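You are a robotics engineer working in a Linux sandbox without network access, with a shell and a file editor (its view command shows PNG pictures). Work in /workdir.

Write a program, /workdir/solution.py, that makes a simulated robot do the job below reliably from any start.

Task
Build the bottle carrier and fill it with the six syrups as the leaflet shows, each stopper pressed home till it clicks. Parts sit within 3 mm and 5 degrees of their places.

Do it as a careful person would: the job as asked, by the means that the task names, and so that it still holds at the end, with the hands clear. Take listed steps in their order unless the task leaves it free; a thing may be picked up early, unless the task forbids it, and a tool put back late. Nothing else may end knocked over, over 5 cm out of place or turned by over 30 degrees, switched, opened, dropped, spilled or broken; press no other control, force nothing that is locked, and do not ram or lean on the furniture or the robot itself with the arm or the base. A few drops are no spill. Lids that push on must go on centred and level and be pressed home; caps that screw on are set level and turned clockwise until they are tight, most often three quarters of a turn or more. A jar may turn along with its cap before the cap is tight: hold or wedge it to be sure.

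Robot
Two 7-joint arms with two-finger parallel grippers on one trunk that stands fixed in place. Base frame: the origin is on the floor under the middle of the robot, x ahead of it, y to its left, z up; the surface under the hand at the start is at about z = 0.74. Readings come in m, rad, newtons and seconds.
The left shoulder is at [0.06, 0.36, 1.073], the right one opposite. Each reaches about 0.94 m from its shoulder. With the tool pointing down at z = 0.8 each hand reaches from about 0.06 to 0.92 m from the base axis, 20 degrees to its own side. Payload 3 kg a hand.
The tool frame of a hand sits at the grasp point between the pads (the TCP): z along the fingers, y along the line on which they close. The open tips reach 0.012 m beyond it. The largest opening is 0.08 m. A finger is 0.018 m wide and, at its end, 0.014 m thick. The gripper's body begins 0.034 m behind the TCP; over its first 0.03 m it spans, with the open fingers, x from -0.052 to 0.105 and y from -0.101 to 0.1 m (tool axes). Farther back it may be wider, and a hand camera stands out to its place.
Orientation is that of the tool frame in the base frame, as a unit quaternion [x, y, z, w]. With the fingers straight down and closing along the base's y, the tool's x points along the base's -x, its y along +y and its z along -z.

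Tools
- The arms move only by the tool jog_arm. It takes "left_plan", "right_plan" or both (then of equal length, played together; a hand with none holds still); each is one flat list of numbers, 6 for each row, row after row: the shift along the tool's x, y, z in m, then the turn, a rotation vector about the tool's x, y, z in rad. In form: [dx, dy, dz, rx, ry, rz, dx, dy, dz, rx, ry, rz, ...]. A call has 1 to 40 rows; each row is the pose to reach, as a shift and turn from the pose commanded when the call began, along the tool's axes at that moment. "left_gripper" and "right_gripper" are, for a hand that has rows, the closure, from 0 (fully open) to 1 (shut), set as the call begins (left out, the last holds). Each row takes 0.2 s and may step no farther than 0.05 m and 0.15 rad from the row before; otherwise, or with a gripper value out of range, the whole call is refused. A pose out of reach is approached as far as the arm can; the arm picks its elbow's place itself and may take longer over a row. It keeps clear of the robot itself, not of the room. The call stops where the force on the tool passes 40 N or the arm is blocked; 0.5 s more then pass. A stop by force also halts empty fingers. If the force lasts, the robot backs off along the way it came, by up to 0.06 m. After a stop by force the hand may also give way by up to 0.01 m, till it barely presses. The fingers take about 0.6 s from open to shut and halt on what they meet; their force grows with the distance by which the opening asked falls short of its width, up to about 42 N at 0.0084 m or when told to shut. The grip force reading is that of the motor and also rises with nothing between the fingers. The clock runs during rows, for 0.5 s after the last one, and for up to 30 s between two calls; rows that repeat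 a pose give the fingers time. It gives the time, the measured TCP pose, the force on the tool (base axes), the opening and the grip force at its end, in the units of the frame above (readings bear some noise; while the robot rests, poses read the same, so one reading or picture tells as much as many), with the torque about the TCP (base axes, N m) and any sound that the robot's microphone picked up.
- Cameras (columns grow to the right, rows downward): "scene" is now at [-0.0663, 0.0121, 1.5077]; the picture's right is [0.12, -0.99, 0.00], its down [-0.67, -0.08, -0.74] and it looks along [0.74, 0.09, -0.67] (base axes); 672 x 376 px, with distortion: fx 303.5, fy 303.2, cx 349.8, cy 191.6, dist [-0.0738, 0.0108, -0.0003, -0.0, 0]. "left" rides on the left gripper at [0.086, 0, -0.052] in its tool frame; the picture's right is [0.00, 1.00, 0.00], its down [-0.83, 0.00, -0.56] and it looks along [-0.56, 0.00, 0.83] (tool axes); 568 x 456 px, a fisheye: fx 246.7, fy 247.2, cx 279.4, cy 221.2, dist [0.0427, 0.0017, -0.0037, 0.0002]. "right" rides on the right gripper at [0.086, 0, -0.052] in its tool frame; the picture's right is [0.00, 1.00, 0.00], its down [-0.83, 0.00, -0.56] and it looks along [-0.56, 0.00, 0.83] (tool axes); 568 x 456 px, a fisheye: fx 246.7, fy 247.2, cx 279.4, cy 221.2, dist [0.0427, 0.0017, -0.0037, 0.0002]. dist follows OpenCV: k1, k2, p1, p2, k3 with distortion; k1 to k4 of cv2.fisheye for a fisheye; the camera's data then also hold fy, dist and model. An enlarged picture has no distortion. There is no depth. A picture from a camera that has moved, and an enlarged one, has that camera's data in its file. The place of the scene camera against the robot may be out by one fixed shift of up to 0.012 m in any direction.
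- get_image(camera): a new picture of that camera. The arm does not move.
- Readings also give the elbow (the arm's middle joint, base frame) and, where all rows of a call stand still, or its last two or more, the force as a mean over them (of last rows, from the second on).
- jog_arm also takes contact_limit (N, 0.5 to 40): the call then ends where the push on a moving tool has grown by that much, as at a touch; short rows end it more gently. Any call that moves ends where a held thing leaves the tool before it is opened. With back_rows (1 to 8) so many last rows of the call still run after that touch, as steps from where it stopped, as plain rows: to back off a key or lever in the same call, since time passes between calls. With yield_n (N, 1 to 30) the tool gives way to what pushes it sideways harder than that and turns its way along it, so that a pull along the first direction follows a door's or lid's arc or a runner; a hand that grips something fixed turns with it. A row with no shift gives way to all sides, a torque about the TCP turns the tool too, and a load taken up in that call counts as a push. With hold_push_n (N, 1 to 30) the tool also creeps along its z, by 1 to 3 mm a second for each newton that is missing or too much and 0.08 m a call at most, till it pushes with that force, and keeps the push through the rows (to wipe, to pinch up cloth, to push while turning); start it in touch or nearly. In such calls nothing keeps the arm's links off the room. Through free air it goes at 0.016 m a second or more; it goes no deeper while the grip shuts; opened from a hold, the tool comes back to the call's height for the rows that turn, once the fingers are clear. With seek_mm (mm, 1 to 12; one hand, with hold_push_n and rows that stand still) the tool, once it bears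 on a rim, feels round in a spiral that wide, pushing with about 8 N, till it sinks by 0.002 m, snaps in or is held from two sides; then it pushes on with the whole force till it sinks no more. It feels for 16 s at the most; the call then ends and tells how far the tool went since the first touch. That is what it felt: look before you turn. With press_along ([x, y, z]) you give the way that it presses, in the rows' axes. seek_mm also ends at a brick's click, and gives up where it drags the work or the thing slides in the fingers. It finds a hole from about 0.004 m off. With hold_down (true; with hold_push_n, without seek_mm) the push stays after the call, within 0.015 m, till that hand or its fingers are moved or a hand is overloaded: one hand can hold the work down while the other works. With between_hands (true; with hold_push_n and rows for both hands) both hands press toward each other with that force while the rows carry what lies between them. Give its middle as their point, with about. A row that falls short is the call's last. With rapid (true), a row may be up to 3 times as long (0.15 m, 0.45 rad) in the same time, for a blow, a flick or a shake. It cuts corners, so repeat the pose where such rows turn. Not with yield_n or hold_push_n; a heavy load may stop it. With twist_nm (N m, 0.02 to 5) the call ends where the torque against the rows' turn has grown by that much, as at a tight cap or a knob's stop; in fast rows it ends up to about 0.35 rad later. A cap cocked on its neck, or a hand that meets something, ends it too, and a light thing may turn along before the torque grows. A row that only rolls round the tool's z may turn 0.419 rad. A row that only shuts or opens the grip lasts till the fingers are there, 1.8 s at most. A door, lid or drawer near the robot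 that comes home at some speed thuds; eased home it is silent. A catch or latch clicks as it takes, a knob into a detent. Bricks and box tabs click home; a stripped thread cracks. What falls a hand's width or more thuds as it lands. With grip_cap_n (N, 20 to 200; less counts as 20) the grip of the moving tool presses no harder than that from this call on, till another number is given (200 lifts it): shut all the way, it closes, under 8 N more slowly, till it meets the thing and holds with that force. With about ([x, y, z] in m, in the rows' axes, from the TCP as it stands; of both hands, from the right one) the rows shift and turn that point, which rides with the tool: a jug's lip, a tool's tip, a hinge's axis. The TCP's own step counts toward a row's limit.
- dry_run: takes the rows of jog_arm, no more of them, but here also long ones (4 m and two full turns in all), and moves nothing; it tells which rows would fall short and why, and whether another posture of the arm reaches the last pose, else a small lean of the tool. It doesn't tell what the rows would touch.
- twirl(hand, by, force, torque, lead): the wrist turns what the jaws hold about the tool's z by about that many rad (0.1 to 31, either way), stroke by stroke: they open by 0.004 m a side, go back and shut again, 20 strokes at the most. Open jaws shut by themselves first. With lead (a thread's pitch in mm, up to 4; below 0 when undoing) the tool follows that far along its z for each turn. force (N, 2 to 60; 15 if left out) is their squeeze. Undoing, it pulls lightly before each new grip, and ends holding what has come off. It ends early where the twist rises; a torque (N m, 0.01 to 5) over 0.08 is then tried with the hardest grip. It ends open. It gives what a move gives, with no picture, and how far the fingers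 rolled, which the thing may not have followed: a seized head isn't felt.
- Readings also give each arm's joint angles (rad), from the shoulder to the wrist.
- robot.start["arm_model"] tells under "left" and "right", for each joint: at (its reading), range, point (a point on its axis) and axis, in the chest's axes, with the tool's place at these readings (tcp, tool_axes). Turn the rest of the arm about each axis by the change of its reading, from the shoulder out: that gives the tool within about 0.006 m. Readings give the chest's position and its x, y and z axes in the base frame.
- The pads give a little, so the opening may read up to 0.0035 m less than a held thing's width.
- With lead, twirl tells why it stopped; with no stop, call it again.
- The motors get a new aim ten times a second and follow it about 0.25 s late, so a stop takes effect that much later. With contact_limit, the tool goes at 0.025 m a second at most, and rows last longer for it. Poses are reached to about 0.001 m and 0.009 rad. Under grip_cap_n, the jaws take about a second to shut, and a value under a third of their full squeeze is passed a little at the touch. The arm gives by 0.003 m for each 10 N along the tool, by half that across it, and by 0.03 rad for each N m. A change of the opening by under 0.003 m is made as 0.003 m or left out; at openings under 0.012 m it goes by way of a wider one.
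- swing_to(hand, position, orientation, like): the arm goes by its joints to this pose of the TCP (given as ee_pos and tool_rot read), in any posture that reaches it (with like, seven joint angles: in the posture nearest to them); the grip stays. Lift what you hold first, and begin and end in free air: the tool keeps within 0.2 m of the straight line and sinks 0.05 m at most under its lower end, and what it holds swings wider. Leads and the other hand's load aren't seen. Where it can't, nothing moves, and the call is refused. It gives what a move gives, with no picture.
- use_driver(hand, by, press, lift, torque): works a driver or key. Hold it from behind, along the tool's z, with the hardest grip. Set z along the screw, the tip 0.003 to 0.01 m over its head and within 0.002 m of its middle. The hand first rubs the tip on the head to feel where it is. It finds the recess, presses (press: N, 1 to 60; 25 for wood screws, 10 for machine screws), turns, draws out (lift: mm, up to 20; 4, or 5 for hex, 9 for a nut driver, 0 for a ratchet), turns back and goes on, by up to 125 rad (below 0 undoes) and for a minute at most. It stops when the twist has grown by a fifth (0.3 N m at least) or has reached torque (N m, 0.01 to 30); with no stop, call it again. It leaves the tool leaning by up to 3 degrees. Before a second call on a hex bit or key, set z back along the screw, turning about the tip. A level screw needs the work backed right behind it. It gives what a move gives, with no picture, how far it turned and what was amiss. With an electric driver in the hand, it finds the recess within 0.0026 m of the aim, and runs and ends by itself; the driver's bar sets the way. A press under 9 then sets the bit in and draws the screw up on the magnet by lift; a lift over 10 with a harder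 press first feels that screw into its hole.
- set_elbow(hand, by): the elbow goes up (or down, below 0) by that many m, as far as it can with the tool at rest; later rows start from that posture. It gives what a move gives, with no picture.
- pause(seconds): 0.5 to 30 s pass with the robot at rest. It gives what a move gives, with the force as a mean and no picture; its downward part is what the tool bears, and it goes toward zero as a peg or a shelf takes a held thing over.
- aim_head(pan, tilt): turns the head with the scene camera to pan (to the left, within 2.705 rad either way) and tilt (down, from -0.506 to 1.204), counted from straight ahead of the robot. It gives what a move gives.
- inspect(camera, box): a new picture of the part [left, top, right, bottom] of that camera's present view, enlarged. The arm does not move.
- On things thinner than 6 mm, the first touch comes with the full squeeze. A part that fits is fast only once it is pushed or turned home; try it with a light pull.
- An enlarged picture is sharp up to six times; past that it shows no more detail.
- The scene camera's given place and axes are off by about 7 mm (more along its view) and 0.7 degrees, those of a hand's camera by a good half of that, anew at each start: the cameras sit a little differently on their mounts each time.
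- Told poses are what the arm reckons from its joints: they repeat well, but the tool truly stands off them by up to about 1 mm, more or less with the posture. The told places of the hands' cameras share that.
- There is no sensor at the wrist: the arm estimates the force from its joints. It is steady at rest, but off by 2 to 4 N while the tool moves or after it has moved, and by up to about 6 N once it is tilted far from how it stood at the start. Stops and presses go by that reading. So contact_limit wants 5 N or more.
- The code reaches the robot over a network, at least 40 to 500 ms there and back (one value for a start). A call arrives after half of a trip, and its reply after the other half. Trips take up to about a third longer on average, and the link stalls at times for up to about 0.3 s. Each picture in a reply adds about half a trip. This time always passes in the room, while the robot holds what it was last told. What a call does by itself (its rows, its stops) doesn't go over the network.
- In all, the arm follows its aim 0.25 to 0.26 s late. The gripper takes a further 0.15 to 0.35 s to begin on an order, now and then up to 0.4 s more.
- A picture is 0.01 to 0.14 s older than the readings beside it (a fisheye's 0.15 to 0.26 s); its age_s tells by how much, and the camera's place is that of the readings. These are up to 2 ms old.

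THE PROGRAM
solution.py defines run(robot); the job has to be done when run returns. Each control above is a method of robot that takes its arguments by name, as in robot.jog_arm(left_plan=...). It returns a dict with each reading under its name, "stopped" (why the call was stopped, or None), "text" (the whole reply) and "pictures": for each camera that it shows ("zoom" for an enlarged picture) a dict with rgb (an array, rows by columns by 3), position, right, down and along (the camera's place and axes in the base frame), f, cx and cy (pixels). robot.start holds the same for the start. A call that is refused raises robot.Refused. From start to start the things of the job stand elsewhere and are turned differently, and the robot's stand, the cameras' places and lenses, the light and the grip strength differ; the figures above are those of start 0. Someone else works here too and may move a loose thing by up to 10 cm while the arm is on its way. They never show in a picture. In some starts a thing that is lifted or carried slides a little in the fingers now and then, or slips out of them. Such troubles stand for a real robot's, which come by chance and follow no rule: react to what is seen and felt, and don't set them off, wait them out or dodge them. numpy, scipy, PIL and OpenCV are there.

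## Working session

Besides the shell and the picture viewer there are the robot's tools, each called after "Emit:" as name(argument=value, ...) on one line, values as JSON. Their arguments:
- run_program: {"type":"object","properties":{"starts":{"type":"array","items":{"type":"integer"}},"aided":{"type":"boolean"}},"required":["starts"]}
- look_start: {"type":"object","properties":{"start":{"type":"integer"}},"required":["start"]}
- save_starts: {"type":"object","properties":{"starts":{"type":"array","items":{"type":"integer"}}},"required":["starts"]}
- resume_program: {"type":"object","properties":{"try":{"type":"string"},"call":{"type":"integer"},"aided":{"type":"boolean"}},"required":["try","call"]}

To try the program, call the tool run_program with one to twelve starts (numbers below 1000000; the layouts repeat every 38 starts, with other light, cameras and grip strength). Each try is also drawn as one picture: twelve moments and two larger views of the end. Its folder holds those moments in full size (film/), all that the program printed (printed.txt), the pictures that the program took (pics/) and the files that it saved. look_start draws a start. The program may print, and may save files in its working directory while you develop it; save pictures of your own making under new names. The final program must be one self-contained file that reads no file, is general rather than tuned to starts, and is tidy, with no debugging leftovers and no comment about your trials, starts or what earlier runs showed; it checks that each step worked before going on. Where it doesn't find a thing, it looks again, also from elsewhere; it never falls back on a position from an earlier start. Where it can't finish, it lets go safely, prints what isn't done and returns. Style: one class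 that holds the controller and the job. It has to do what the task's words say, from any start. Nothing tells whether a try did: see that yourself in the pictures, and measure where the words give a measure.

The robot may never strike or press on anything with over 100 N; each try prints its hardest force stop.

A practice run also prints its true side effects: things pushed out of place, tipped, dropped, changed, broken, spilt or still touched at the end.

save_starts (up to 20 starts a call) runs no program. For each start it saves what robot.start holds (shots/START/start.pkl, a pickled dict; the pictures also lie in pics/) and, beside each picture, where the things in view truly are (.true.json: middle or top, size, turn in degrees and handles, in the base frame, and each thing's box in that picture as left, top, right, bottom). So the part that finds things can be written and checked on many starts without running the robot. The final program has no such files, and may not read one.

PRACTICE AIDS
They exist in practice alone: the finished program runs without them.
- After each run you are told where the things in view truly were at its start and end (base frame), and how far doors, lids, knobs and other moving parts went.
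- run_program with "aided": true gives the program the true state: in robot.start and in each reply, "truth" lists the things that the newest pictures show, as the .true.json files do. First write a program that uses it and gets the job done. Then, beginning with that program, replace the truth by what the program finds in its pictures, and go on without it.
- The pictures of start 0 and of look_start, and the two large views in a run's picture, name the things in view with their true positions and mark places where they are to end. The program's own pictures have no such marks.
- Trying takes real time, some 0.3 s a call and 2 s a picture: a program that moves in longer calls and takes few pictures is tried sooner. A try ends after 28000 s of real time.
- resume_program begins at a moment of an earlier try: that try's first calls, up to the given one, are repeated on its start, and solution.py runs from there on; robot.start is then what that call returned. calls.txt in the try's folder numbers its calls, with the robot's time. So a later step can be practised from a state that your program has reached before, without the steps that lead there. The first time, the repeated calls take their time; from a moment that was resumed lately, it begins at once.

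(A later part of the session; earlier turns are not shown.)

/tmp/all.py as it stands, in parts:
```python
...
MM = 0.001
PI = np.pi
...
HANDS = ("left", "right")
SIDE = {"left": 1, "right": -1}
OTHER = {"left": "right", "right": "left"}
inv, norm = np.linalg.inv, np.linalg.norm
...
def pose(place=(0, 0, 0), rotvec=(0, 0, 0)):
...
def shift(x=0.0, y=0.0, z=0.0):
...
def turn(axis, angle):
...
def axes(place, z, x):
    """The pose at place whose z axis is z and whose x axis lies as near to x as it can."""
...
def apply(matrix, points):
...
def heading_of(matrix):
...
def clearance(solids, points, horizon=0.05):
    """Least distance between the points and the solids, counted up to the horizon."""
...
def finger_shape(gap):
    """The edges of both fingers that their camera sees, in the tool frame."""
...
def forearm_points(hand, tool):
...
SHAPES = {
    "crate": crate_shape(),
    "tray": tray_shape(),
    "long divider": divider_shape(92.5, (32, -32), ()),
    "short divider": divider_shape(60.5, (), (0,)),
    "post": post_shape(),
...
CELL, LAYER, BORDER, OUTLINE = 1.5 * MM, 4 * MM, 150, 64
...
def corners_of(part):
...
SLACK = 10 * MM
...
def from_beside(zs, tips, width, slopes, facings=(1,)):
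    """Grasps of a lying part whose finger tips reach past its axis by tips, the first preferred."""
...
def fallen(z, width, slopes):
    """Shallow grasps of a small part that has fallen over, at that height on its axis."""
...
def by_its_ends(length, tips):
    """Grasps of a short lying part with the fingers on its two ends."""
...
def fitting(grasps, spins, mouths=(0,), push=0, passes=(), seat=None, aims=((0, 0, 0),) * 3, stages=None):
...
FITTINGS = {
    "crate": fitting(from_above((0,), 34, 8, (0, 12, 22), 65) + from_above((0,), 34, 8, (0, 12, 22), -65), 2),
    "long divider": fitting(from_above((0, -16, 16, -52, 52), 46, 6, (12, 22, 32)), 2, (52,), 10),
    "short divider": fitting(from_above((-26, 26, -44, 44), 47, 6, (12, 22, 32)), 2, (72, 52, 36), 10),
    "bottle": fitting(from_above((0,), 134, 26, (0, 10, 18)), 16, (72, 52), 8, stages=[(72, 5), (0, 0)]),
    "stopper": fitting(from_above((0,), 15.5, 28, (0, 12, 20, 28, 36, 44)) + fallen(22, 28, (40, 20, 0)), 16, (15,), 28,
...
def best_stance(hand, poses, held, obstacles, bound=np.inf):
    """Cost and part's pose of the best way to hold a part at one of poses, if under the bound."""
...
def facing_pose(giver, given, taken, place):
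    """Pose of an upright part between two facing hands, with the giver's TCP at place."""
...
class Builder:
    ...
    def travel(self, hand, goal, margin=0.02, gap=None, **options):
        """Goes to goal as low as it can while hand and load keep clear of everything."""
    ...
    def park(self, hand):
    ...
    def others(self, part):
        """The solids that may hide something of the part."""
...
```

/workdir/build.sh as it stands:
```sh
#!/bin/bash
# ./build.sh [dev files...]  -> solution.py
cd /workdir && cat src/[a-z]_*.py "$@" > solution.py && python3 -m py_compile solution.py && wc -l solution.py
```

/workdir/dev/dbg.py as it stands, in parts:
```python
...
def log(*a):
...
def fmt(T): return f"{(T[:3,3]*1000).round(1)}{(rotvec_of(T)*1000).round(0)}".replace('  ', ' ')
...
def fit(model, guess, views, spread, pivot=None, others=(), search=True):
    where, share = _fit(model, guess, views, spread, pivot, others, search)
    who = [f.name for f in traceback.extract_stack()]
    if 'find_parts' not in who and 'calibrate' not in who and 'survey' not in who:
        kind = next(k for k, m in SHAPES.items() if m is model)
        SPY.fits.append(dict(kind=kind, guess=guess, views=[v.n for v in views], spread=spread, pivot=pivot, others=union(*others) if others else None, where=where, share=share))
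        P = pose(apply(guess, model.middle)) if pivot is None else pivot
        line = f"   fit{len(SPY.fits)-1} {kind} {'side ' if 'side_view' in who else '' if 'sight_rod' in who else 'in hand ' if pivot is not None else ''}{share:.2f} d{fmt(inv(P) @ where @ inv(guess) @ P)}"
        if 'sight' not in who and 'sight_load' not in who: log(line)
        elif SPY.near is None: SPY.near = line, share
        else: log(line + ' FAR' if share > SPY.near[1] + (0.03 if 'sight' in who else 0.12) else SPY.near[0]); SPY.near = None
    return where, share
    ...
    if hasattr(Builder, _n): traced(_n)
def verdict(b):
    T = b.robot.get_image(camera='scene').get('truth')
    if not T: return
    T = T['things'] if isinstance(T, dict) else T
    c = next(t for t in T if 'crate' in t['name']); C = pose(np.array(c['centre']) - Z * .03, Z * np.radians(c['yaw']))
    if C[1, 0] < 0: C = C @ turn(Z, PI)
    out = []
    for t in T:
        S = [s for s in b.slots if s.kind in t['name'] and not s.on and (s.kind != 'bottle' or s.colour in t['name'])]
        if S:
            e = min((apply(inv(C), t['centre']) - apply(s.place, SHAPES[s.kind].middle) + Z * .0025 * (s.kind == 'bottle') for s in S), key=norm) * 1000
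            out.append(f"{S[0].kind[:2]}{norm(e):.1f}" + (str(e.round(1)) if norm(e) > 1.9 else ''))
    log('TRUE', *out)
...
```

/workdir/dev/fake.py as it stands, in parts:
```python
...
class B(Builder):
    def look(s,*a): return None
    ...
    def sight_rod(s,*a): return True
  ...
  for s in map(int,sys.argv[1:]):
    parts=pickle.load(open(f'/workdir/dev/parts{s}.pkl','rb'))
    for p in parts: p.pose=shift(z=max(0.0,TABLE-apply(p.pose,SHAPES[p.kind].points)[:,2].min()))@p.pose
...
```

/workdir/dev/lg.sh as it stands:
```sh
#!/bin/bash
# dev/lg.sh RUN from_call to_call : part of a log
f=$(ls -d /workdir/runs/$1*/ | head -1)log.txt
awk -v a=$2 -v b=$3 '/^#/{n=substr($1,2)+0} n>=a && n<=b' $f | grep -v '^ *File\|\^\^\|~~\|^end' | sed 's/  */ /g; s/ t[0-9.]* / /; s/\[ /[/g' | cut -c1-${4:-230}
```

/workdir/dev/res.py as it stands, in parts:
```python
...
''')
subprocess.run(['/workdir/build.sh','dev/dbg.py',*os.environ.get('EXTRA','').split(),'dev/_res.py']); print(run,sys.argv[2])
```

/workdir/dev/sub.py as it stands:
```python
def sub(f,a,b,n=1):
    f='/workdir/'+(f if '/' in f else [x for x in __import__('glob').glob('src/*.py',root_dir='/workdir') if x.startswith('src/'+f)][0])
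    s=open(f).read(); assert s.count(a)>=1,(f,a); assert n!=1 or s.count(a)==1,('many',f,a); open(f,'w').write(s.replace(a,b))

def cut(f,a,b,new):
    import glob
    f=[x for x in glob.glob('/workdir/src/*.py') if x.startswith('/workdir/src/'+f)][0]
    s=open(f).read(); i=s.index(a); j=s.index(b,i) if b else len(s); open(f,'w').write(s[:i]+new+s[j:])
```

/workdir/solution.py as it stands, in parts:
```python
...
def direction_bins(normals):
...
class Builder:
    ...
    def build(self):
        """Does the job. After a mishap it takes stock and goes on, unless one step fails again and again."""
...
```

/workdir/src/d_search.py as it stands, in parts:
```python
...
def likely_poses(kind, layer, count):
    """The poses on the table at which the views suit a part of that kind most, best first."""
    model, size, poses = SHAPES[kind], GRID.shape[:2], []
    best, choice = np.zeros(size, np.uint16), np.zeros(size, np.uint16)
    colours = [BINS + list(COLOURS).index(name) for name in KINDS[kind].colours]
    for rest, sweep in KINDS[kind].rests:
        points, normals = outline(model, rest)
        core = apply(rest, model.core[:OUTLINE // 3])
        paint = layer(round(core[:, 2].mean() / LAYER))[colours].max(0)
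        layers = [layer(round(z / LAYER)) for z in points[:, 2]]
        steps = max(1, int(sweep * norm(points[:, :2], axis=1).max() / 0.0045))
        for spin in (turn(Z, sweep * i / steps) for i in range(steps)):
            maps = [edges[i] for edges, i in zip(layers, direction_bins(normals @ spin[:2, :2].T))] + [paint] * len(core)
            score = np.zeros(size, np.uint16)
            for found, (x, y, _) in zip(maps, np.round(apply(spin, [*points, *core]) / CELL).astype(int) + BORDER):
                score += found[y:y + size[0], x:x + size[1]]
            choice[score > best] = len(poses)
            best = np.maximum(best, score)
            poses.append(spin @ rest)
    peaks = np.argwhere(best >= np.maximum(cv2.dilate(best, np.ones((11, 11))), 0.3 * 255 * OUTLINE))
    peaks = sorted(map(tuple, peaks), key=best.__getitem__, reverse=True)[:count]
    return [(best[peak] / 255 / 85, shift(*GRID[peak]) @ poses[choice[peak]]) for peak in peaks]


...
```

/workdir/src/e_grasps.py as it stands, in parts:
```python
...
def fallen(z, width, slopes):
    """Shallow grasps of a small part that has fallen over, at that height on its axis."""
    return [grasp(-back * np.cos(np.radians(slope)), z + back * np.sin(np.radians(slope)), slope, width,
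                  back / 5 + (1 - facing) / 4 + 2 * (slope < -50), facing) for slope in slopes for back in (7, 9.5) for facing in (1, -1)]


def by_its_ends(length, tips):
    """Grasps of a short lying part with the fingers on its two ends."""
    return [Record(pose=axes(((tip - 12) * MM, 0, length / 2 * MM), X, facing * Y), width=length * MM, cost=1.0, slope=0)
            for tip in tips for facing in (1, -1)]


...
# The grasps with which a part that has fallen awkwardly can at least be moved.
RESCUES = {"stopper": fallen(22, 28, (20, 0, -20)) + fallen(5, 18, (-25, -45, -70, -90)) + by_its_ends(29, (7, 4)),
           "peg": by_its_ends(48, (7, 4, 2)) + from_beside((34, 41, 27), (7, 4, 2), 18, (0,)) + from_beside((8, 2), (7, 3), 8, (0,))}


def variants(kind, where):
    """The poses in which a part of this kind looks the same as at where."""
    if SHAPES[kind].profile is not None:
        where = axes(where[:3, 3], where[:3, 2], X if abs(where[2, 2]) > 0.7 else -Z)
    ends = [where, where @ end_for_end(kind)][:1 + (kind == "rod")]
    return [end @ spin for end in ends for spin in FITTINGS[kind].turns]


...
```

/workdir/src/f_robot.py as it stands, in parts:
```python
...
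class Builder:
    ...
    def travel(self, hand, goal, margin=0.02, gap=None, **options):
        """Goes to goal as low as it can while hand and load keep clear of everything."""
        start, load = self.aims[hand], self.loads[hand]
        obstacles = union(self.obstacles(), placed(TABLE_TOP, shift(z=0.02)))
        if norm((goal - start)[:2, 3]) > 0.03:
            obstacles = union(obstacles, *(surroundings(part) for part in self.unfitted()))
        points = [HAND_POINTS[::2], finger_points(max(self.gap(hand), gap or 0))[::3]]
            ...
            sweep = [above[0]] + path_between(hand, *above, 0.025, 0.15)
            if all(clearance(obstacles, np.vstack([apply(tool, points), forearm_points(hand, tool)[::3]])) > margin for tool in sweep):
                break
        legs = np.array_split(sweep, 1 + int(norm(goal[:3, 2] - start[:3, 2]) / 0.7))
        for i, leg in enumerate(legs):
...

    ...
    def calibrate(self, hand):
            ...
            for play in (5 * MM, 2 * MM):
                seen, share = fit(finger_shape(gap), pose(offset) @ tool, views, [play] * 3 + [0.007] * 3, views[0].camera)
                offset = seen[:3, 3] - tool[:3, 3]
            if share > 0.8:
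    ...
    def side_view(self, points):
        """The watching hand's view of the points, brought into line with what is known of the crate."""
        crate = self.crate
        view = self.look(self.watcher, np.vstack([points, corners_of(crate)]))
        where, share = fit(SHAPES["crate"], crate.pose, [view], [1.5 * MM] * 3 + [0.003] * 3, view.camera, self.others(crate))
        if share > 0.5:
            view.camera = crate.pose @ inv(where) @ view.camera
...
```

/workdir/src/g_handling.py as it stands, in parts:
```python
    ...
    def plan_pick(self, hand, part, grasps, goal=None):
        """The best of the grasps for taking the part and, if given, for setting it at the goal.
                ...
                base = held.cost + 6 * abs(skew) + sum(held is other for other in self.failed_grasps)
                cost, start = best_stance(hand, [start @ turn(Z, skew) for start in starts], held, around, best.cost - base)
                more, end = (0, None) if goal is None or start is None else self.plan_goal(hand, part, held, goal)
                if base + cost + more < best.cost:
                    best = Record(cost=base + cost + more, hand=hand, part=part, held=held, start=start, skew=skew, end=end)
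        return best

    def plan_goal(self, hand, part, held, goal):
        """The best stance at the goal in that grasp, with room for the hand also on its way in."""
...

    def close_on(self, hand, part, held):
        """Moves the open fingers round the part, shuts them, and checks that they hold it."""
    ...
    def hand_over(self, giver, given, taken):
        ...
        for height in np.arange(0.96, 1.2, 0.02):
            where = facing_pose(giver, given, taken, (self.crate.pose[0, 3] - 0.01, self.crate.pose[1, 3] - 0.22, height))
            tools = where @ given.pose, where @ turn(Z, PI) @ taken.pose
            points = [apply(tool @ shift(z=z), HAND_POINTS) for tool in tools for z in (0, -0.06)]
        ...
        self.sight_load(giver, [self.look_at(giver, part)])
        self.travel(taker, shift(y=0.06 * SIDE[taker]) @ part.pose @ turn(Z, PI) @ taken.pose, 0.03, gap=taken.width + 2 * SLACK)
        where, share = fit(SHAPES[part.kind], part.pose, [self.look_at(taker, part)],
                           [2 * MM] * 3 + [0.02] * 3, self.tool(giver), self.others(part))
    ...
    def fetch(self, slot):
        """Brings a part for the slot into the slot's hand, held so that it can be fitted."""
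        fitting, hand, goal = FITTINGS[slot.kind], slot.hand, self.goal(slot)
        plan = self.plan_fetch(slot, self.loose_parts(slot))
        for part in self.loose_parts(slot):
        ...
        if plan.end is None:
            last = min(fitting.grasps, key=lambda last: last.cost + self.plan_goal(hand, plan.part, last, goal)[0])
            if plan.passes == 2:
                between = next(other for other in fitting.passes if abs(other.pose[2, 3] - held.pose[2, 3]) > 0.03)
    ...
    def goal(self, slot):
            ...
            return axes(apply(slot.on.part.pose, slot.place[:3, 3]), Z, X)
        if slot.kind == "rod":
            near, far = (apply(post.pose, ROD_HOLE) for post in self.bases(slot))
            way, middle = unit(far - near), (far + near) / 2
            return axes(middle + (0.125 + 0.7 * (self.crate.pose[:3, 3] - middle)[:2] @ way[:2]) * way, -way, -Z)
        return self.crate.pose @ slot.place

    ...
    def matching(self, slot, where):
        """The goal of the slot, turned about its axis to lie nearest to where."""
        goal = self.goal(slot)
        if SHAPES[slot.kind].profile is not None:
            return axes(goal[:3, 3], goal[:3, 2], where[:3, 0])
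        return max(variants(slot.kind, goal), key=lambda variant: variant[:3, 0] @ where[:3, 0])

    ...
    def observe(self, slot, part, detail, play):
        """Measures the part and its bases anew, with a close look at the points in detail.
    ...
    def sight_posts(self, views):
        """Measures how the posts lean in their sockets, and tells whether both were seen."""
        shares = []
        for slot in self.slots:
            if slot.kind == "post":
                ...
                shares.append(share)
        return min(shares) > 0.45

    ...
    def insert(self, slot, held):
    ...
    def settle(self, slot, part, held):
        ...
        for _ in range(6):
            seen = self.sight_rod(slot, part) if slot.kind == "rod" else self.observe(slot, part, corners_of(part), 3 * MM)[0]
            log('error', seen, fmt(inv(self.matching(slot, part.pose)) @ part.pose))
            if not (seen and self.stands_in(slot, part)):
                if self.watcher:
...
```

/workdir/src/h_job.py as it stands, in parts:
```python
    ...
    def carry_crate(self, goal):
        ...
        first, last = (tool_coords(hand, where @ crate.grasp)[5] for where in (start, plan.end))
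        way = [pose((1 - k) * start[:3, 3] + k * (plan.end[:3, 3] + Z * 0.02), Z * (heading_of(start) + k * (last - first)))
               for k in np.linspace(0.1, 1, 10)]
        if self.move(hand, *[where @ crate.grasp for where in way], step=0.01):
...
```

```bash
cd /workdir && cp -r src /tmp/src_before_tidy && python3 - <<'E'
import sys; sys.path.insert(0,'/workdir/dev')
from sub import sub,cut
sub('d','''    peaks = np.argwhere(best >= np.maximum(cv2.dilate(best, np.ones((11, 11))), 0.3 * 255 * OUTLINE))''','''    peaks = np.argwhere(best >= np.maximum(cv2.dilate(best, np.ones((11, 11))), 0.3 * 255 * OUTLINE))''')
sub('e','''                  back / 5 + (1 - facing) / 4 + 2 * (slope < -50), facing) for slope in slopes for back in (7, 9.5) for facing in (1, -1)]''',
'''                  back / 5 + (1 - facing) / 4 + 2 * (slope < -50), facing)
            for slope in slopes for back in (7, 9.5) for facing in (1, -1)]''')
sub('e','''    return [Record(pose=axes(((tip - 12) * MM, 0, length / 2 * MM), X, facing * Y), width=length * MM, cost=1.0, slope=0)
            for tip in tips for facing in (1, -1)]''','''    tools = [axes(np.multiply((tip - 12, 0, length / 2), MM), X, facing * Y) for tip in tips for facing in (1, -1)]
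    return [Record(pose=tool, width=length * MM, cost=1.0, slope=0) for tool in tools]''')
cut('e','RESCUES = {','\n\n\ndef variants','''RESCUES = {
    "stopper": fallen(22, 28, (20, 0, -20)) + fallen(5, 18, (-25, -45, -70, -90)) + by_its_ends(29, (7, 4)),
    "peg": (by_its_ends(48, (7, 4, 2)) + from_beside((34, 41, 27), (7, 4, 2), 18, (0,))
            + from_beside((8, 2), (7, 3), 8, (0,))),
}''')
sub('f','''            if all(clearance(obstacles, np.vstack([apply(tool, points), forearm_points(hand, tool)[::3]])) > margin for tool in sweep):
''','''            bodies = (np.vstack([apply(tool, points), forearm_points(hand, tool)[::3]]) for tool in sweep)
            if all(clearance(obstacles, body) > margin for body in bodies):
''')
sub('f','''                seen, share = fit(finger_shape(gap), pose(offset) @ tool, views, [play] * 3 + [0.007] * 3, views[0].camera)
''','''                spread = [play] * 3 + [0.007] * 3
                seen, share = fit(finger_shape(gap), pose(offset) @ tool, views, spread, views[0].camera)
''')
sub('f','''        crate = self.crate
        view = self.look(self.watcher, np.vstack([points, corners_of(crate)]))
        where, share = fit(SHAPES["crate"], crate.pose, [view], [1.5 * MM] * 3 + [0.003] * 3, view.camera, self.others(crate))
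''','''        crate, spread = self.crate, [1.5 * MM] * 3 + [0.003] * 3
        view = self.look(self.watcher, np.vstack([points, corners_of(crate)]))
        where, share = fit(SHAPES["crate"], crate.pose, [view], spread, view.camera, self.others(crate))
''')
sub('g','''                cost, start = best_stance(hand, [start @ turn(Z, skew) for start in starts], held, around, best.cost - base)
''','''                skewed = [start @ turn(Z, skew) for start in starts]
                cost, start = best_stance(hand, skewed, held, around, best.cost - base)
''')
sub('g','''                    best = Record(cost=base + cost + more, hand=hand, part=part, held=held, start=start, skew=skew, end=end)
''','''                    best = Record(cost=base + cost + more, hand=hand, part=part, held=held,
                                  start=start, skew=skew, end=end)
''')
sub('g','''            where = facing_pose(giver, given, taken, (self.crate.pose[0, 3] - 0.01, self.crate.pose[1, 3] - 0.22, height))
''','''            where = facing_pose(giver, given, taken, (*self.crate.pose[:2, 3] - (0.01, 0.22), height))
''')
sub('g','''        self.travel(taker, shift(y=0.06 * SIDE[taker]) @ part.pose @ turn(Z, PI) @ taken.pose, 0.03, gap=taken.width + 2 * SLACK)
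''','''        beside = shift(y=0.06 * SIDE[taker]) @ part.pose @ turn(Z, PI) @ taken.pose
        self.travel(taker, beside, 0.03, gap=taken.width + 2 * SLACK)
''')
cut('g','''        shares = []
        for slot in self.slots:''','''        return min(shares)''','''        spread, shares = [0.3 * MM] * 3 + [0.012] * 3, []
        for slot in (slot for slot in self.slots if slot.kind == "post"):
            post, upright = slot.part, self.matching(slot, slot.part.pose)
            post.pose, share = fit(SHAPES["post"], upright, views, spread, upright @ shift(z=0.03), self.others(post))
            shares.append(share)
''')
sub('g','''            seen = self.sight_rod(slot, part) if slot.kind == "rod" else self.observe(slot, part, corners_of(part), 3 * MM)[0]
            log('error', seen, fmt(inv(self.matching(slot, part.pose)) @ part.pose))
''','''            if slot.kind == "rod":
                seen = self.sight_rod(slot, part)
            else:
                seen = self.observe(slot, part, corners_of(part), 3 * MM)[0]
''')
sub('g','''                goal = self.goal(slot)
                held = min(FITTINGS[slot.kind].grasps, key=lambda held: held.cost + self.plan_goal(slot.hand, part, held, goal)[0])
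                self.park(OTHER[slot.hand])
''','''                held = self.best_grasp(slot, part)
                self.park(OTHER[slot.hand])
''')
sub('g','''            last = min(fitting.grasps, key=lambda last: last.cost + self.plan_goal(hand, plan.part, last, goal)[0])
''','''            last = self.best_grasp(slot, plan.part)
''')
sub('g','''        fitting, hand, goal = FITTINGS[slot.kind], slot.hand, self.goal(slot)
        plan = self.plan_fetch''','''        fitting, hand = FITTINGS[slot.kind], slot.hand
        plan = self.plan_fetch''')
sub('g','''    def close_on(self, hand, part, held):''','''    def best_grasp(self, slot, part):
        """The grasp that suits the slot best, however the part lies now."""
        return min(FITTINGS[slot.kind].grasps,
                   key=lambda held: held.cost + self.plan_goal(slot.hand, part, held, self.goal(slot))[0])

    def close_on(self, hand, part, held):''')
sub('h','''        crate = self.crate
        plan = min((self.plan_pick(hand, crate, FITTINGS["crate"].grasps, goal) for hand in HANDS), key=lambda plan: plan.cost)
''','''        crate, grasps = self.crate, FITTINGS["crate"].grasps
        plan = min((self.plan_pick(hand, crate, grasps, goal) for hand in HANDS), key=lambda plan: plan.cost)
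''')
sub('h','''        way = [pose((1 - k) * start[:3, 3] + k * (plan.end[:3, 3] + Z * 0.02), Z * (heading_of(start) + k * (last - first)))
               for k in np.linspace(0.1, 1, 10)]''','''        shifted, turned = plan.end[:3, 3] + Z * 0.02 - start[:3, 3], last - first
        way = [pose(start[:3, 3] + k * shifted, Z * (heading_of(start) + k * turned)) for k in np.linspace(0.1, 1, 10)]''')
sub('dev/dbg.py','''def verdict(b):''','''def _settled(name):
    f = getattr(Builder, name)
    def g(self, slot, part, *a):
        r = f(self, slot, part, *a)
        if traceback.extract_stack()[-2].name == 'settle': log('error', r if name == 'sight_rod' else r[0], fmt(inv(self.matching(slot, part.pose)) @ part.pose))
        return r
    setattr(Builder, name, g)
_settled('observe'); _settled('sight_rod')
def verdict(b):''')
sub('dev/dbg.py',"""'' if 'sight_rod' in who else""","""'' if 'sight_rod' in who or 'sight_posts' in who else""")
E
awk 'length>120{print FILENAME": "FNR": "length": "$0}' src/*.py; sed -n 1,40p dev/lib.py | head -30; ./build.sh && timeout 500 python3 dev/fake.py 0 7 2>&1 | tail -8
```

```text
src/d_search.py: 113: 121:             maps = [edges[i] for edges, i in zip(layers, direction_bins(normals @ spin[:2, :2].T))] + [paint] * len(core)
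import glob,pickle,json,sys,time,os
sys.path.insert(0,'/workdir/dev')
_src=''.join(open(f).read() for f in sorted(glob.glob('/workdir/src/[a-z]_*.py'))); open('/tmp/all.py','w').write(_src); exec(compile(_src,'/tmp/all.py','exec'),globals())
from mont import mont
np.set_printoptions(precision=4,suppress=True,linewidth=170)
1659 solution.py
0 cr0.0/90 lo0.5/78 sh0.4/78 sh0.8/68 bo0.0/90 bo0.1/90 bo0.0/90 bo0.0/90 bo0.0/90 bo0.3/80 st0.0/90 st0.0/90 st0.0/90 st0.0/90 st0.3/78 st0.9/62 po1.1/14 po3.1/0 pe3.2/0 pe1.3/27 ro0.5/16 870s/396/e40/16s
     q2:19@post16 fore:47@stopper14 hand:8@peg17 sw-:-5@post16 sw+:-85@post16
7 cr0.4/90 lo0.5/78 sh0.4/78 sh1.0/68 bo0.0/90 bo0.5/72 bo0.0/90 bo0.0/90 bo0.0/90 bo0.8/80 st0.0/90 st0.0/90 st0.0/90 st0.8/78 st1.0/62 st2.7/46 po6.3/0 po3.3/-12 pe3.2/0 pe1.1/27 ro0.0/16 925s/427/e43/17s
     q2:18@post16 fore:23@stopper12 hand:5@peg18 sw-:-2@post15 sw+:-86@post16
```

```bash
cd /workdir && python3 - <<'E'
import sys; sys.path.insert(0,'/workdir/dev')
from sub import sub,cut
sub('d','''            maps = [edges[i] for edges, i in zip(layers, direction_bins(normals @ spin[:2, :2].T))] + [paint] * len(core)
''','''            bins = direction_bins(normals @ spin[:2, :2].T)
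            maps = [edges[i] for edges, i in zip(layers, bins)] + [paint] * len(core)
''')
E
./build.sh && cp solution.py /workdir/dev/final_candidate1.py && ./build.sh dev/dbg.py
nproc
```

```text
1660 solution.py
1758 solution.py
2
```

Emit:
run_program(starts=[17,18,57,20,21,22], aided=true)

```text
start 17: the program ran to its end; ended at 1364 s after 673 calls; force stops 0; side effects: none; picture: runs/033_start17/film.png
truly, at the start (base frame, m): carrier crate middle [0.757, 0.092, 0.77], turned 165.0 degrees; handle post middle [0.768, -0.227, 0.762], turned 3.0 degrees; locking peg middle [0.608, -0.221, 0.761], turned -87.0 degrees; short divider middle [0.652, -0.091, 0.78], turned 3.0 degrees; handle post middle [0.813, -0.329, 0.762], turned 12.0 degrees; locking peg middle [0.613, -0.306, 0.761], turned -87.0 degrees; short divider middle [0.808, -0.082, 0.78], turned 3.0 degrees; long divider middle [0.762, -0.124, 0.78], turned 3.0 degrees; handle rod middle [0.765, -0.165, 0.764], turned 3.0 degrees; raspberry syrup bottle middle [0.602, 0.504, 0.826], turned -85.0 degrees; raspberry syrup bottle middle [0.781, 0.52, 0.826], turned -85.0 degrees; quince syrup bottle middle [0.691, 0.512, 0.826], turned -85.0 degrees; quince syrup bottle middle [0.7, 0.417, 0.826], turned -85.0 degrees; mint syrup bottle middle [0.789, 0.425, 0.826], turned -85.0 degrees; mint syrup bottle middle [0.61, 0.409, 0.826], turned -85.0 degrees; cork stopper middle [0.612, 0.334, 0.758], turned -85.0 degrees
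truly, at the end (base frame, m): carrier crate middle [0.64, 0.082, 0.77], turned 90.0 degrees; handle post middle [0.64, -0.022, 0.868], turned -90.0 degrees; locking peg middle [0.641, 0.204, 0.778], turned 90.0 degrees; short divider middle [0.64, 0.114, 0.784], turned 0.0 degrees; handle post middle [0.64, 0.185, 0.868], turned 90.0 degrees; locking peg middle [0.64, -0.041, 0.778], turned -90.0 degrees; short divider middle [0.64, 0.05, 0.784], turned 0.0 degrees; long divider middle [0.64, 0.082, 0.784], turned 90.0 degrees; handle rod middle [0.64, 0.081, 0.965], turned 90.0 degrees; raspberry syrup bottle middle [0.673, 0.145, 0.83], turned -129.0 degrees; raspberry syrup bottle middle [0.61, 0.145, 0.83], turned -129.0 degrees; quince syrup bottle middle [0.672, 0.081, 0.83], turned -152.0 degrees; quince syrup bottle middle [0.609, 0.082, 0.83], turned -153.0 degrees; mint syrup bottle middle [0.608, 0.017, 0.83], turned -86.0 degrees; mint syrup bottle middle [0.671, 0.017, 0.83], turned -130.0 degrees; cork stopper middle [0.672, 0.081, 0.913], turned -86.0 degrees

start 18: the program ran to its end; ended at 1055 s after 672 calls; force stops 0; side effects: none; picture: runs/033_start18/film.png
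truly, at the start (base frame, m): carrier crate middle [0.778, 0.082, 0.77], turned 162.0 degrees; handle post middle [0.76, -0.236, 0.762], turned -3.0 degrees; locking peg middle [0.602, -0.212, 0.761], turned -93.0 degrees; short divider middle [0.661, -0.087, 0.78], turned -3.0 degrees; handle post middle [0.758, -0.337, 0.762], turned 170.0 degrees; locking peg middle [0.597, -0.297, 0.761], turned -93.0 degrees; short divider middle [0.817, -0.097, 0.78], turned -3.0 degrees; long divider middle [0.766, -0.134, 0.78], turned -3.0 degrees; handle rod middle [0.764, -0.174, 0.764], turned -3.0 degrees; raspberry syrup bottle middle [0.605, 0.503, 0.826], turned -91.0 degrees; raspberry syrup bottle middle [0.785, 0.501, 0.826], turned -91.0 degrees; quince syrup bottle middle [0.695, 0.502, 0.826], turned -91.0 degrees; quince syrup bottle middle [0.694, 0.407, 0.826], turned -91.0 degrees; mint syrup bottle middle [0.784, 0.406, 0.826], turned -91.0 degrees; mint syrup bottle middle [0.604, 0.408, 0.826], turned -91.0 degrees; cork stopper middle [0.598, 0.333, 0.758], turned -91.0 degrees
truly, at the end (base frame, m): carrier crate middle [0.641, 0.08, 0.77], turned -90.0 degrees; handle post middle [0.642, 0.183, 0.868], turned 89.0 degrees; locking peg middle [0.642, 0.202, 0.778], turned 89.0 degrees; short divider middle [0.642, 0.111, 0.784], turned 0.0 degrees; handle post middle [0.641, -0.024, 0.868], turned -90.0 degrees; locking peg middle [0.64, -0.043, 0.778], turned -90.0 degrees; short divider middle [0.642, 0.047, 0.784], turned 0.0 degrees; long divider middle [0.641, 0.08, 0.784], turned 90.0 degrees; handle rod middle [0.641, 0.079, 0.965], turned 89.0 degrees; raspberry syrup bottle middle [0.673, 0.143, 0.83], turned -136.0 degrees; raspberry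 syrup bottle middle [0.611, 0.144, 0.83], turned -113.0 degrees; quince syrup bottle middle [0.674, 0.079, 0.83], turned -113.0 degrees; quince syrup bottle middle [0.609, 0.08, 0.83], turned -159.0 degrees; mint syrup bottle middle [0.673, 0.016, 0.83], turned -114.0 degrees; mint syrup bottle middle [0.609, 0.017, 0.83], turned -114.0 degrees; cork stopper middle [0.674, 0.079, 0.913], turned -91.0 degrees

start 57: the program ran to its end; ended at 1110 s after 682 calls; force stops 0; side effects: none; picture: runs/033_start57/film.png
truly, at the start (base frame, m): carrier crate middle [0.722, 0.115, 0.77], turned -118.0 degrees; handle post middle [0.77, -0.222, 0.762], turned 1.0 degrees; locking peg middle [0.61, -0.208, 0.761], turned -89.0 degrees; short divider middle [0.661, -0.08, 0.78], turned 1.0 degrees; handle post middle [0.767, -0.361, 0.757], turned 25.0 degrees; locking peg middle [0.611, -0.293, 0.761], turned -89.0 degrees; short divider middle [0.817, -0.078, 0.78], turned 1.0 degrees; long divider middle [0.769, -0.119, 0.78], turned 1.0 degrees; handle rod middle [0.77, -0.159, 0.764], turned 1.0 degrees; raspberry syrup bottle middle [0.613, 0.532, 0.826], turned -88.0 degrees; raspberry syrup bottle middle [0.793, 0.54, 0.826], turned -88.0 degrees; quince syrup bottle middle [0.703, 0.536, 0.826], turned -88.0 degrees; quince syrup bottle middle [0.707, 0.441, 0.826], turned -88.0 degrees; mint syrup bottle middle [0.797, 0.445, 0.826], turned -88.0 degrees; mint syrup bottle middle [0.617, 0.437, 0.826], turned -88.0 degrees; cork stopper middle [0.615, 0.362, 0.758], turned -88.0 degrees
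truly, at the end (base frame, m): carrier crate middle [0.641, 0.097, 0.77], turned -90.0 degrees; handle post middle [0.641, -0.007, 0.868], turned -90.0 degrees; locking peg middle [0.641, -0.026, 0.778], turned -89.0 degrees; short divider middle [0.641, 0.129, 0.784], turned -1.0 degrees; handle post middle [0.641, 0.2, 0.868], turned 90.0 degrees; locking peg middle [0.641, 0.219, 0.778], turned 90.0 degrees; short divider middle [0.641, 0.065, 0.784], turned 0.0 degrees; long divider middle [0.641, 0.097, 0.784], turned 90.0 degrees; handle rod middle [0.641, 0.096, 0.965], turned 90.0 degrees; raspberry syrup bottle middle [0.673, 0.161, 0.83], turned -132.0 degrees; raspberry syrup bottle middle [0.609, 0.161, 0.83], turned -154.0 degrees; quince syrup bottle middle [0.673, 0.096, 0.83], turned -133.0 degrees; quince syrup bottle middle [0.61, 0.099, 0.83], turned -178.0 degrees; mint syrup bottle middle [0.608, 0.032, 0.83], turned -111.0 degrees; mint syrup bottle middle [0.673, 0.032, 0.83], turned -111.0 degrees; cork stopper middle [0.673, 0.032, 0.913], turned -88.0 degrees

start 20: the program ran to its end; ended at 1264 s after 670 calls; force stops 0; side effects: none; picture: runs/033_start20/film.png
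truly, at the start (base frame, m): carrier crate middle [0.736, 0.104, 0.77], turned 168.0 degrees; handle post middle [0.768, -0.216, 0.762], turned -3.0 degrees; locking peg middle [0.609, -0.193, 0.761], turned -93.0 degrees; short divider middle [0.667, -0.068, 0.78], turned -3.0 degrees; handle post middle [0.724, -0.39, 0.746], turned 5.0 degrees; locking peg middle [0.605, -0.278, 0.761], turned -93.0 degrees; short divider middle [0.823, -0.075, 0.78], turned -3.0 degrees; long divider middle [0.773, -0.113, 0.78], turned -3.0 degrees; handle rod middle [0.771, -0.153, 0.764], turned -3.0 degrees; raspberry syrup bottle middle [0.619, 0.531, 0.826], turned -91.0 degrees; raspberry syrup bottle middle [0.799, 0.528, 0.826], turned -91.0 degrees; quince syrup bottle middle [0.709, 0.529, 0.826], turned -91.0 degrees; quince syrup bottle middle [0.718, 0.453, 0.826], turned -27.0 degrees; mint syrup bottle middle [0.797, 0.433, 0.826], turned -91.0 degrees; mint syrup bottle middle [0.617, 0.436, 0.826], turned -91.0 degrees; cork stopper middle [0.611, 0.361, 0.758], turned -91.0 degrees
truly, at the end (base frame, m): carrier crate middle [0.641, 0.094, 0.77], turned 90.0 degrees; handle post middle [0.641, -0.01, 0.868], turned -90.0 degrees; locking peg middle [0.642, -0.029, 0.778], turned -90.0 degrees; short divider middle [0.641, 0.126, 0.784], turned 1.0 degrees; handle post middle [0.64, 0.197, 0.868], turned 90.0 degrees; locking peg middle [0.641, 0.216, 0.778], turned 90.0 degrees; short divider middle [0.641, 0.062, 0.784], turned 0.0 degrees; long divider middle [0.641, 0.095, 0.784], turned 90.0 degrees; handle rod middle [0.641, 0.092, 0.965], turned 90.0 degrees; raspberry syrup bottle middle [0.672, 0.159, 0.83], turned -159.0 degrees; raspberry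 syrup bottle middle [0.609, 0.158, 0.83], turned -158.0 degrees; quince syrup bottle middle [0.673, 0.094, 0.83], turned -159.0 degrees; quince syrup bottle middle [0.609, 0.094, 0.83], turned -50.0 degrees; mint syrup bottle middle [0.609, 0.029, 0.83], turned -91.0 degrees; mint syrup bottle middle [0.673, 0.03, 0.83], turned -69.0 degrees; cork stopper middle [0.673, 0.03, 0.913], turned -137.0 degrees

start 21: the program ran to its end; ended at 1212 s after 719 calls; force stops 0; side effects: none; picture: runs/033_start21/film.png
truly, at the start (base frame, m): carrier crate middle [0.776, 0.038, 0.77], turned 174.0 degrees; handle post middle [0.808, -0.309, 0.762], turned -1.0 degrees; locking peg middle [0.648, -0.292, 0.761], turned -91.0 degrees; short divider middle [0.702, -0.165, 0.78], turned -1.0 degrees; handle post middle [0.797, -0.509, 0.746], turned -179.0 degrees; locking peg middle [0.647, -0.377, 0.761], turned -91.0 degrees; short divider middle [0.858, -0.167, 0.78], turned -1.0 degrees; long divider middle [0.809, -0.206, 0.78], turned -1.0 degrees; handle rod middle [0.809, -0.247, 0.764], turned -1.0 degrees; raspberry syrup bottle middle [0.668, 0.412, 0.826], turned -93.0 degrees; raspberry syrup bottle middle [0.848, 0.403, 0.826], turned -93.0 degrees; quince syrup bottle middle [0.758, 0.407, 0.826], turned -93.0 degrees; quince syrup bottle middle [0.753, 0.312, 0.826], turned -93.0 degrees; mint syrup bottle middle [0.843, 0.308, 0.826], turned -93.0 degrees; mint syrup bottle middle [0.663, 0.317, 0.826], turned -93.0 degrees; cork stopper middle [0.655, 0.242, 0.758], turned -93.0 degrees
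truly, at the end (base frame, m): carrier crate middle [0.661, 0.041, 0.77], turned -90.0 degrees; handle post middle [0.661, -0.063, 0.868], turned -90.0 degrees; locking peg middle [0.662, 0.163, 0.778], turned 90.0 degrees; short divider middle [0.661, 0.073, 0.784], turned 0.0 degrees; handle post middle [0.661, 0.144, 0.868], turned 90.0 degrees; locking peg middle [0.661, -0.082, 0.778], turned -90.0 degrees; short divider middle [0.661, 0.008, 0.784], turned 0.0 degrees; long divider middle [0.661, 0.041, 0.784], turned 90.0 degrees; handle rod middle [0.662, 0.039, 0.965], turned 90.0 degrees; raspberry syrup bottle middle [0.693, 0.105, 0.83], turned -161.0 degrees; raspberry syrup bottle middle [0.63, 0.104, 0.83], turned -139.0 degrees; quince syrup bottle middle [0.693, 0.04, 0.83], turned -137.0 degrees; quince syrup bottle middle [0.629, 0.041, 0.83], turned -116.0 degrees; mint syrup bottle middle [0.629, -0.024, 0.83], turned -25.0 degrees; mint syrup bottle middle [0.694, -0.024, 0.83], turned -138.0 degrees; cork stopper middle [0.693, 0.04, 0.913], turned -70.0 degrees
Trouble: the left hand was stopped: stopped in row 3 (left hand): the held thing left the tool; the commanded pose is now the measured one. @293

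start 22: the program ran to its end; ended at 1112 s after 642 calls; force stops 0; side effects: none; picture: runs/033_start22/film.png
truly, at the start (base frame, m): carrier crate middle [0.804, 0.077, 0.77], turned -32.0 degrees; handle post middle [0.841, -0.317, 0.762], turned 11.0 degrees; locking peg middle [0.648, -0.266, 0.761], turned -92.0 degrees; short divider middle [0.704, -0.14, 0.78], turned -2.0 degrees; handle post middle [0.794, -0.439, 0.754], turned 170.0 degrees; locking peg middle [0.646, -0.351, 0.761], turned -92.0 degrees; short divider middle [0.86, -0.145, 0.78], turned -2.0 degrees; long divider middle [0.811, -0.183, 0.78], turned -2.0 degrees; handle rod middle [0.81, -0.224, 0.764], turned -2.0 degrees; raspberry syrup bottle middle [0.664, 0.489, 0.826], turned -90.0 degrees; raspberry syrup bottle middle [0.844, 0.49, 0.826], turned -90.0 degrees; quince syrup bottle middle [0.754, 0.489, 0.826], turned -90.0 degrees; quince syrup bottle middle [0.755, 0.394, 0.826], turned -90.0 degrees; mint syrup bottle middle [0.845, 0.395, 0.826], turned -90.0 degrees; mint syrup bottle middle [0.665, 0.394, 0.826], turned -90.0 degrees; cork stopper middle [0.66, 0.319, 0.758], turned -90.0 degrees
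truly, at the end (base frame, m): carrier crate middle [0.664, 0.082, 0.77], turned 90.0 degrees; handle post middle [0.664, 0.185, 0.868], turned 90.0 degrees; locking peg middle [0.664, 0.204, 0.778], turned 90.0 degrees; short divider middle [0.663, 0.114, 0.784], turned 0.0 degrees; handle post middle [0.664, -0.022, 0.868], turned -90.0 degrees; locking peg middle [0.664, -0.041, 0.778], turned -90.0 degrees; short divider middle [0.664, 0.049, 0.784], turned 0.0 degrees; long divider middle [0.664, 0.081, 0.784], turned 90.0 degrees; handle rod middle [0.664, 0.08, 0.965], turned 90.0 degrees; raspberry syrup bottle middle [0.695, 0.146, 0.83], turned -136.0 degrees; raspberry syrup bottle middle [0.631, 0.145, 0.83], turned -157.0 degrees; quince syrup bottle middle [0.632, 0.081, 0.83], turned -112.0 degrees; quince syrup bottle middle [0.696, 0.081, 0.83], turned -112.0 degrees; mint syrup bottle middle [0.632, 0.017, 0.83], turned -45.0 degrees; mint syrup bottle middle [0.695, 0.018, 0.83], turned -90.0 degrees; cork stopper middle [0.696, 0.081, 0.913], turned -67.0 degrees
```

```bash
cd /workdir; python3 dev/sm.py 33; for s in 17 18 57 20 21 22; do echo -n "$s clicks: "; grep -c 'snap\|click' runs/033_start$s/log.txt; done
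```

```text
033_start17 | lo@54 | sh@84 | sh@115 | bo@145 | bo@174 | bo@199 t | bo@224 | bo@250 | bo@275 t | st@299 | st@321 | st@345 | st@367 | st@389 | st@412 t e[-0.7,-0.1,2.4,1,20,-0] | po@436 H H | po@496 H | pe@542 H | pe@592 t | ro@616 e[0.3,-0.2,12.1,-0,-0,-0] P P 
    TRUE po0.2 pe1.0 sh0.0 po0.8 pe1.0 sh0.0 lo0.0 ro1.4 bo1.6 bo2.3[-1.2 -2.  -0. ] bo1.0 bo1.0 bo0.8 bo1.3
033_start18 | lo@57 t | sh@89 | sh@121 | bo@151 | bo@179 | bo@208 | bo@232 | bo@257 | bo@281 | st@306 t | st@328 | st@350 t | st@372 t | st@395 | st@418 t t | po@440 t t | po@487 H t | pe@544 H | pe@593 | ro@617 e[0.1,-0,10.9,-0,-1,-0] P e[0.1,0,2,1,0,-0] P 
    TRUE po1.3 pe1.0 sh1.4 po0.2 pe1.4 sh1.4 lo0.0 ro1.4 bo1.2 bo2.0[-0.2 -2.  -0. ] bo1.4 bo0.0 bo0.2 bo1.2
033_start20 | lo@56 | sh@90 | sh@121 t | bo@151 | bo@180 | bo@205 t | bo@230 | bo@254 | bo@280 | st@304 t | st@328 | st@351 | st@373 | st@396 t | st@420 | po@442 H H | po@502 H h[0.88,3.1,0.7,-0.3,5,3,-9] e[0.1,-0.4,-1.5,-2,-0,-1] | pe@547 H t | pe@595 | ro@620 e[0.1,-0,10.5,-1,-2,-0] P 
    TRUE po0.2 pe1.4 sh0.0 po1.3 pe0.0 sh0.0 lo1.0 ro2.2[-2.  0. -1.] bo1.3 bo0.2 bo0.0 bo0.0 bo0.8 bo0.2
033_start21 t | lo@57 | sh@89 | sh@120 | bo@150 t | bo@181 | bo@208 | bo@234 | bo@259 | bo@285 !#293 stopped in row 3 (left hand): the held thing left the tool <<the left hand was stopped: stopped in row 3 (left hand): t>> | bo@321 | st@350 | st@372 | st@394 t | st@416 | st@438 t e[-0.8,0.1,-1.6,4,9,-0] | st@461 t t e[0.3,-1.2,-1.4,-44,11,0] | po@485 H H | po@547 H | pe@589 H | pe@638 t | ro@662 e[0.1,0.1,10.9,-0,-1,-0] P P 
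    TRUE po0.2 pe1.0 sh0.0 po0.8 pe1.0 sh1.0 lo0.0 ro2.4[-2. -1. -1.] bo0.2 bo1.6 bo1.0 bo0.0 bo0.8 bo1.3
033_start22 | lo@56 t | sh@89 | sh@121 t | bo@153 | bo@183 | bo@208 t | bo@232 | bo@257 | bo@283 | st@307 h[0.67,-0.9,-0,3.7,-2,-1,-0] | st@329 | st@351 | st@373 t | st@395 | st@418 e[-0.1,0.1,-2,18,-9,0] | po@442 | po@467 H | pe@513 H | pe@560 | ro@585 e[0,-0,11.1,0,1,-0] P e[0.1,0.2,1.6,1,0,-0] P 
    TRUE po0.8 pe0.0 sh1.0 po0.2 pe1.0 sh1.0 lo1.0 ro2.2[-2.  0. -1.] bo1.0 bo1.6 bo1.0 bo1.0 bo0.8 bo1.0
033_start57 | lo@55 | sh@85 | sh@116 t | bo@146 t | bo@174 h[0.71,-0.6,-0.1,15.4,3,5,-0] | bo@196 t | bo@220 e[1.9,-0.5,-0,2,1,-0] | bo@250 | bo@275 t | st@299 t | st@321 | st@343 t | st@365 | st@387 t t | st@408 t e[-0.6,-0,2.2,3,15,-0] | po@432 H H e[0,0.2,-1.9,2,4,-3] | po@494 H | pe@542 H | pe@592 t | ro@616 e[0.2,-0.1,11.2,-1,-1,-0] P P P 
    TRUE po0.2 pe1.0 sh0.0 po0.8 pe0.0 sh0.0 lo0.0 ro1.4 bo0.2 bo0.2 bo1.0 bo2.2[ 2. -1. -0.] bo1.3 bo0.8
17 clicks: 6
18 clicks: 6
57 clicks: 6
20 clicks: 6
21 clicks: 6
22 clicks: 6
```

```bash
cd /workdir && for d in runs/033_* runs/032_* runs/031_* runs/02[2-5]_*; do echo -n "$(basename $d): "; awk '/== fill.* rod/{f=1} f&&/^error/{printf "%s ", $0} /^TRUE/{print $0}' $d/log.txt | sed 's/error True //g; s/\]\[[^]]*\]/]/g; s/TRUE.*\(ro[0-9.]*\(\[[^]]*\]\)\?\).*/ \1/'; done; ls runs/033_start21 | head -20; dev/lg.sh 033_start21 285 296 200
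```

```text
033_start17: [ 0.3 -0.2 12.1] [ 0.3 -0.1 1. ] [ 0.3 -0.1 0.6]  ro1.4
033_start18: [ 0.1 -0. 10.9] [0.1 0. 2. ] [ 0.2 -0.  0.2]  ro1.4
033_start20: [ 0.1 -0. 10.5] [0.2 0. 0.8]  ro2.2[-2.  0. -1.]
033_start21: [ 0.1 0.1 10.9] [0.2 0.1 0.8] [0.2 0.1 0.1]  ro2.4[-2. -1. -1.]
033_start22: [ 0. -0. 11.1] [0.1 0.2 1.6] [0. 0.1 0.8]  ro2.2[-2.  0. -1.]
033_start57: [ 0.2 -0.1 11.2] [0.3 0.1 1.3] [0.3 0. 0.9] [ 0.3 0. -0.2]  ro1.4
032_start49:  ro1.4
031_start49:  ro2.2[ 2.  0. -1.]
022_start46: [ 0.1 -0.  9.8] [ 0.2 -0.1 1.1] [ 0.2 -0.1 -0.1]  ro1.4
022_start47: [ 0.2 -0.2 12.2] [0.1 0.1 0.9] [ 0.1 0.1 -0.1]  ro1.4
022_start49: [ 0.1 -0.1 14.4] [ 0.2 -0.1 1.8] [ 0.2 -0.2 -0.8]  ro1.4
022_start5: [ 0.3 -0.2 14.3] [ 0.3 -0.1 1.9] [ 0.2 -0.1 -1.1]  ro1.4
022_start50:  ro358.5[-269. -124. -202.]
022_start51:  ro354.9[-266. -120. -202.]
022_start52: [ 0.1 0. 10.6] [ 0.1 -0.  0.8] [ 0.2 -0.1 0.3]  ro1.4
022_start6: [ 0.5 -0.4 12.5] [ 0.4 -0.2 0.7]  ro1.7
023_start0: 024_start16:  ro350.0[-256. -127. -202.]
024_start51:  ro342.9[-240.4 -137.8 -202. ]
025_start16: calls.txt
film
film.png
log.txt
pics
printed.txt
solution.py
views.pkl
#286 l n17 [0.8484 0.4007 0.9579] F[0.4 -1.3 0.3] g45.9/0.1 {'g': 0.43}
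#287 l n2 [0.8483 0.4018 0.941] F[1.9 -0.6 -1.1] g45.9/0.0 
 fit167 bottle 0.86 d[1.4 -0.1 0.2][0. -3. -0.]
#289 l n1 [0.8483 0.402 0.9213] F[2.1 0.8 0.6] g35.9/0.1 {'g': 0.55}
#290 l n9 [0.8491 0.4022 0.8913] F[0.7 -0.1 1.9] g35.9/0.1 {'cl': 8}
#291 l n5 [0.8491 0.4022 0.8914] F[0.7 -0.8 2.4] g25.9/33.3 {'g': 1.0}
#292 l n5 [0.8489 0.4016 0.9117] F[1.3 -0.1 -5.9] g25.9/33.2 
== insert @292 bottle 
#293 l n19 [0.8483 0.4025 0.9829] F[1.3 0.1 0.3] g0.0/25.5 stopped in row 3 (left hand): the held thing left the tool
!! Trouble: the left hand was stopped: stopped in row 3 (left hand): the held thing left the tool; the commanded pose is now the measured one.
#294 l n3 [0.8489 0.4025 1.0799] F[1.5 -1.2 0.6] g0.0/25.7 
== survey @294
#295 l n24 [0.7061 0.2005 1.0959] F[1.6 0.8 -0.1] g79.9/0.0 {'g': 0.0}
#296 l n6 [0.6694 0.1501 1.1001] F[2.7 0.4 -0.9] g79.9/0.1 {'g': 0.0}
```

```bash
cd /workdir && python3 - <<'E'
import sys; sys.path.insert(0,'/workdir/dev')
from sub import sub,cut
sub('g','''MM if slot.kind == "rod" else 2 * MM)''','''2 * MM)''')
sub('g','''"rod": 0.8}''','''"rod": 0.5}''')
E
./build.sh dev/dbg.py
```

```text
1758 solution.py
```

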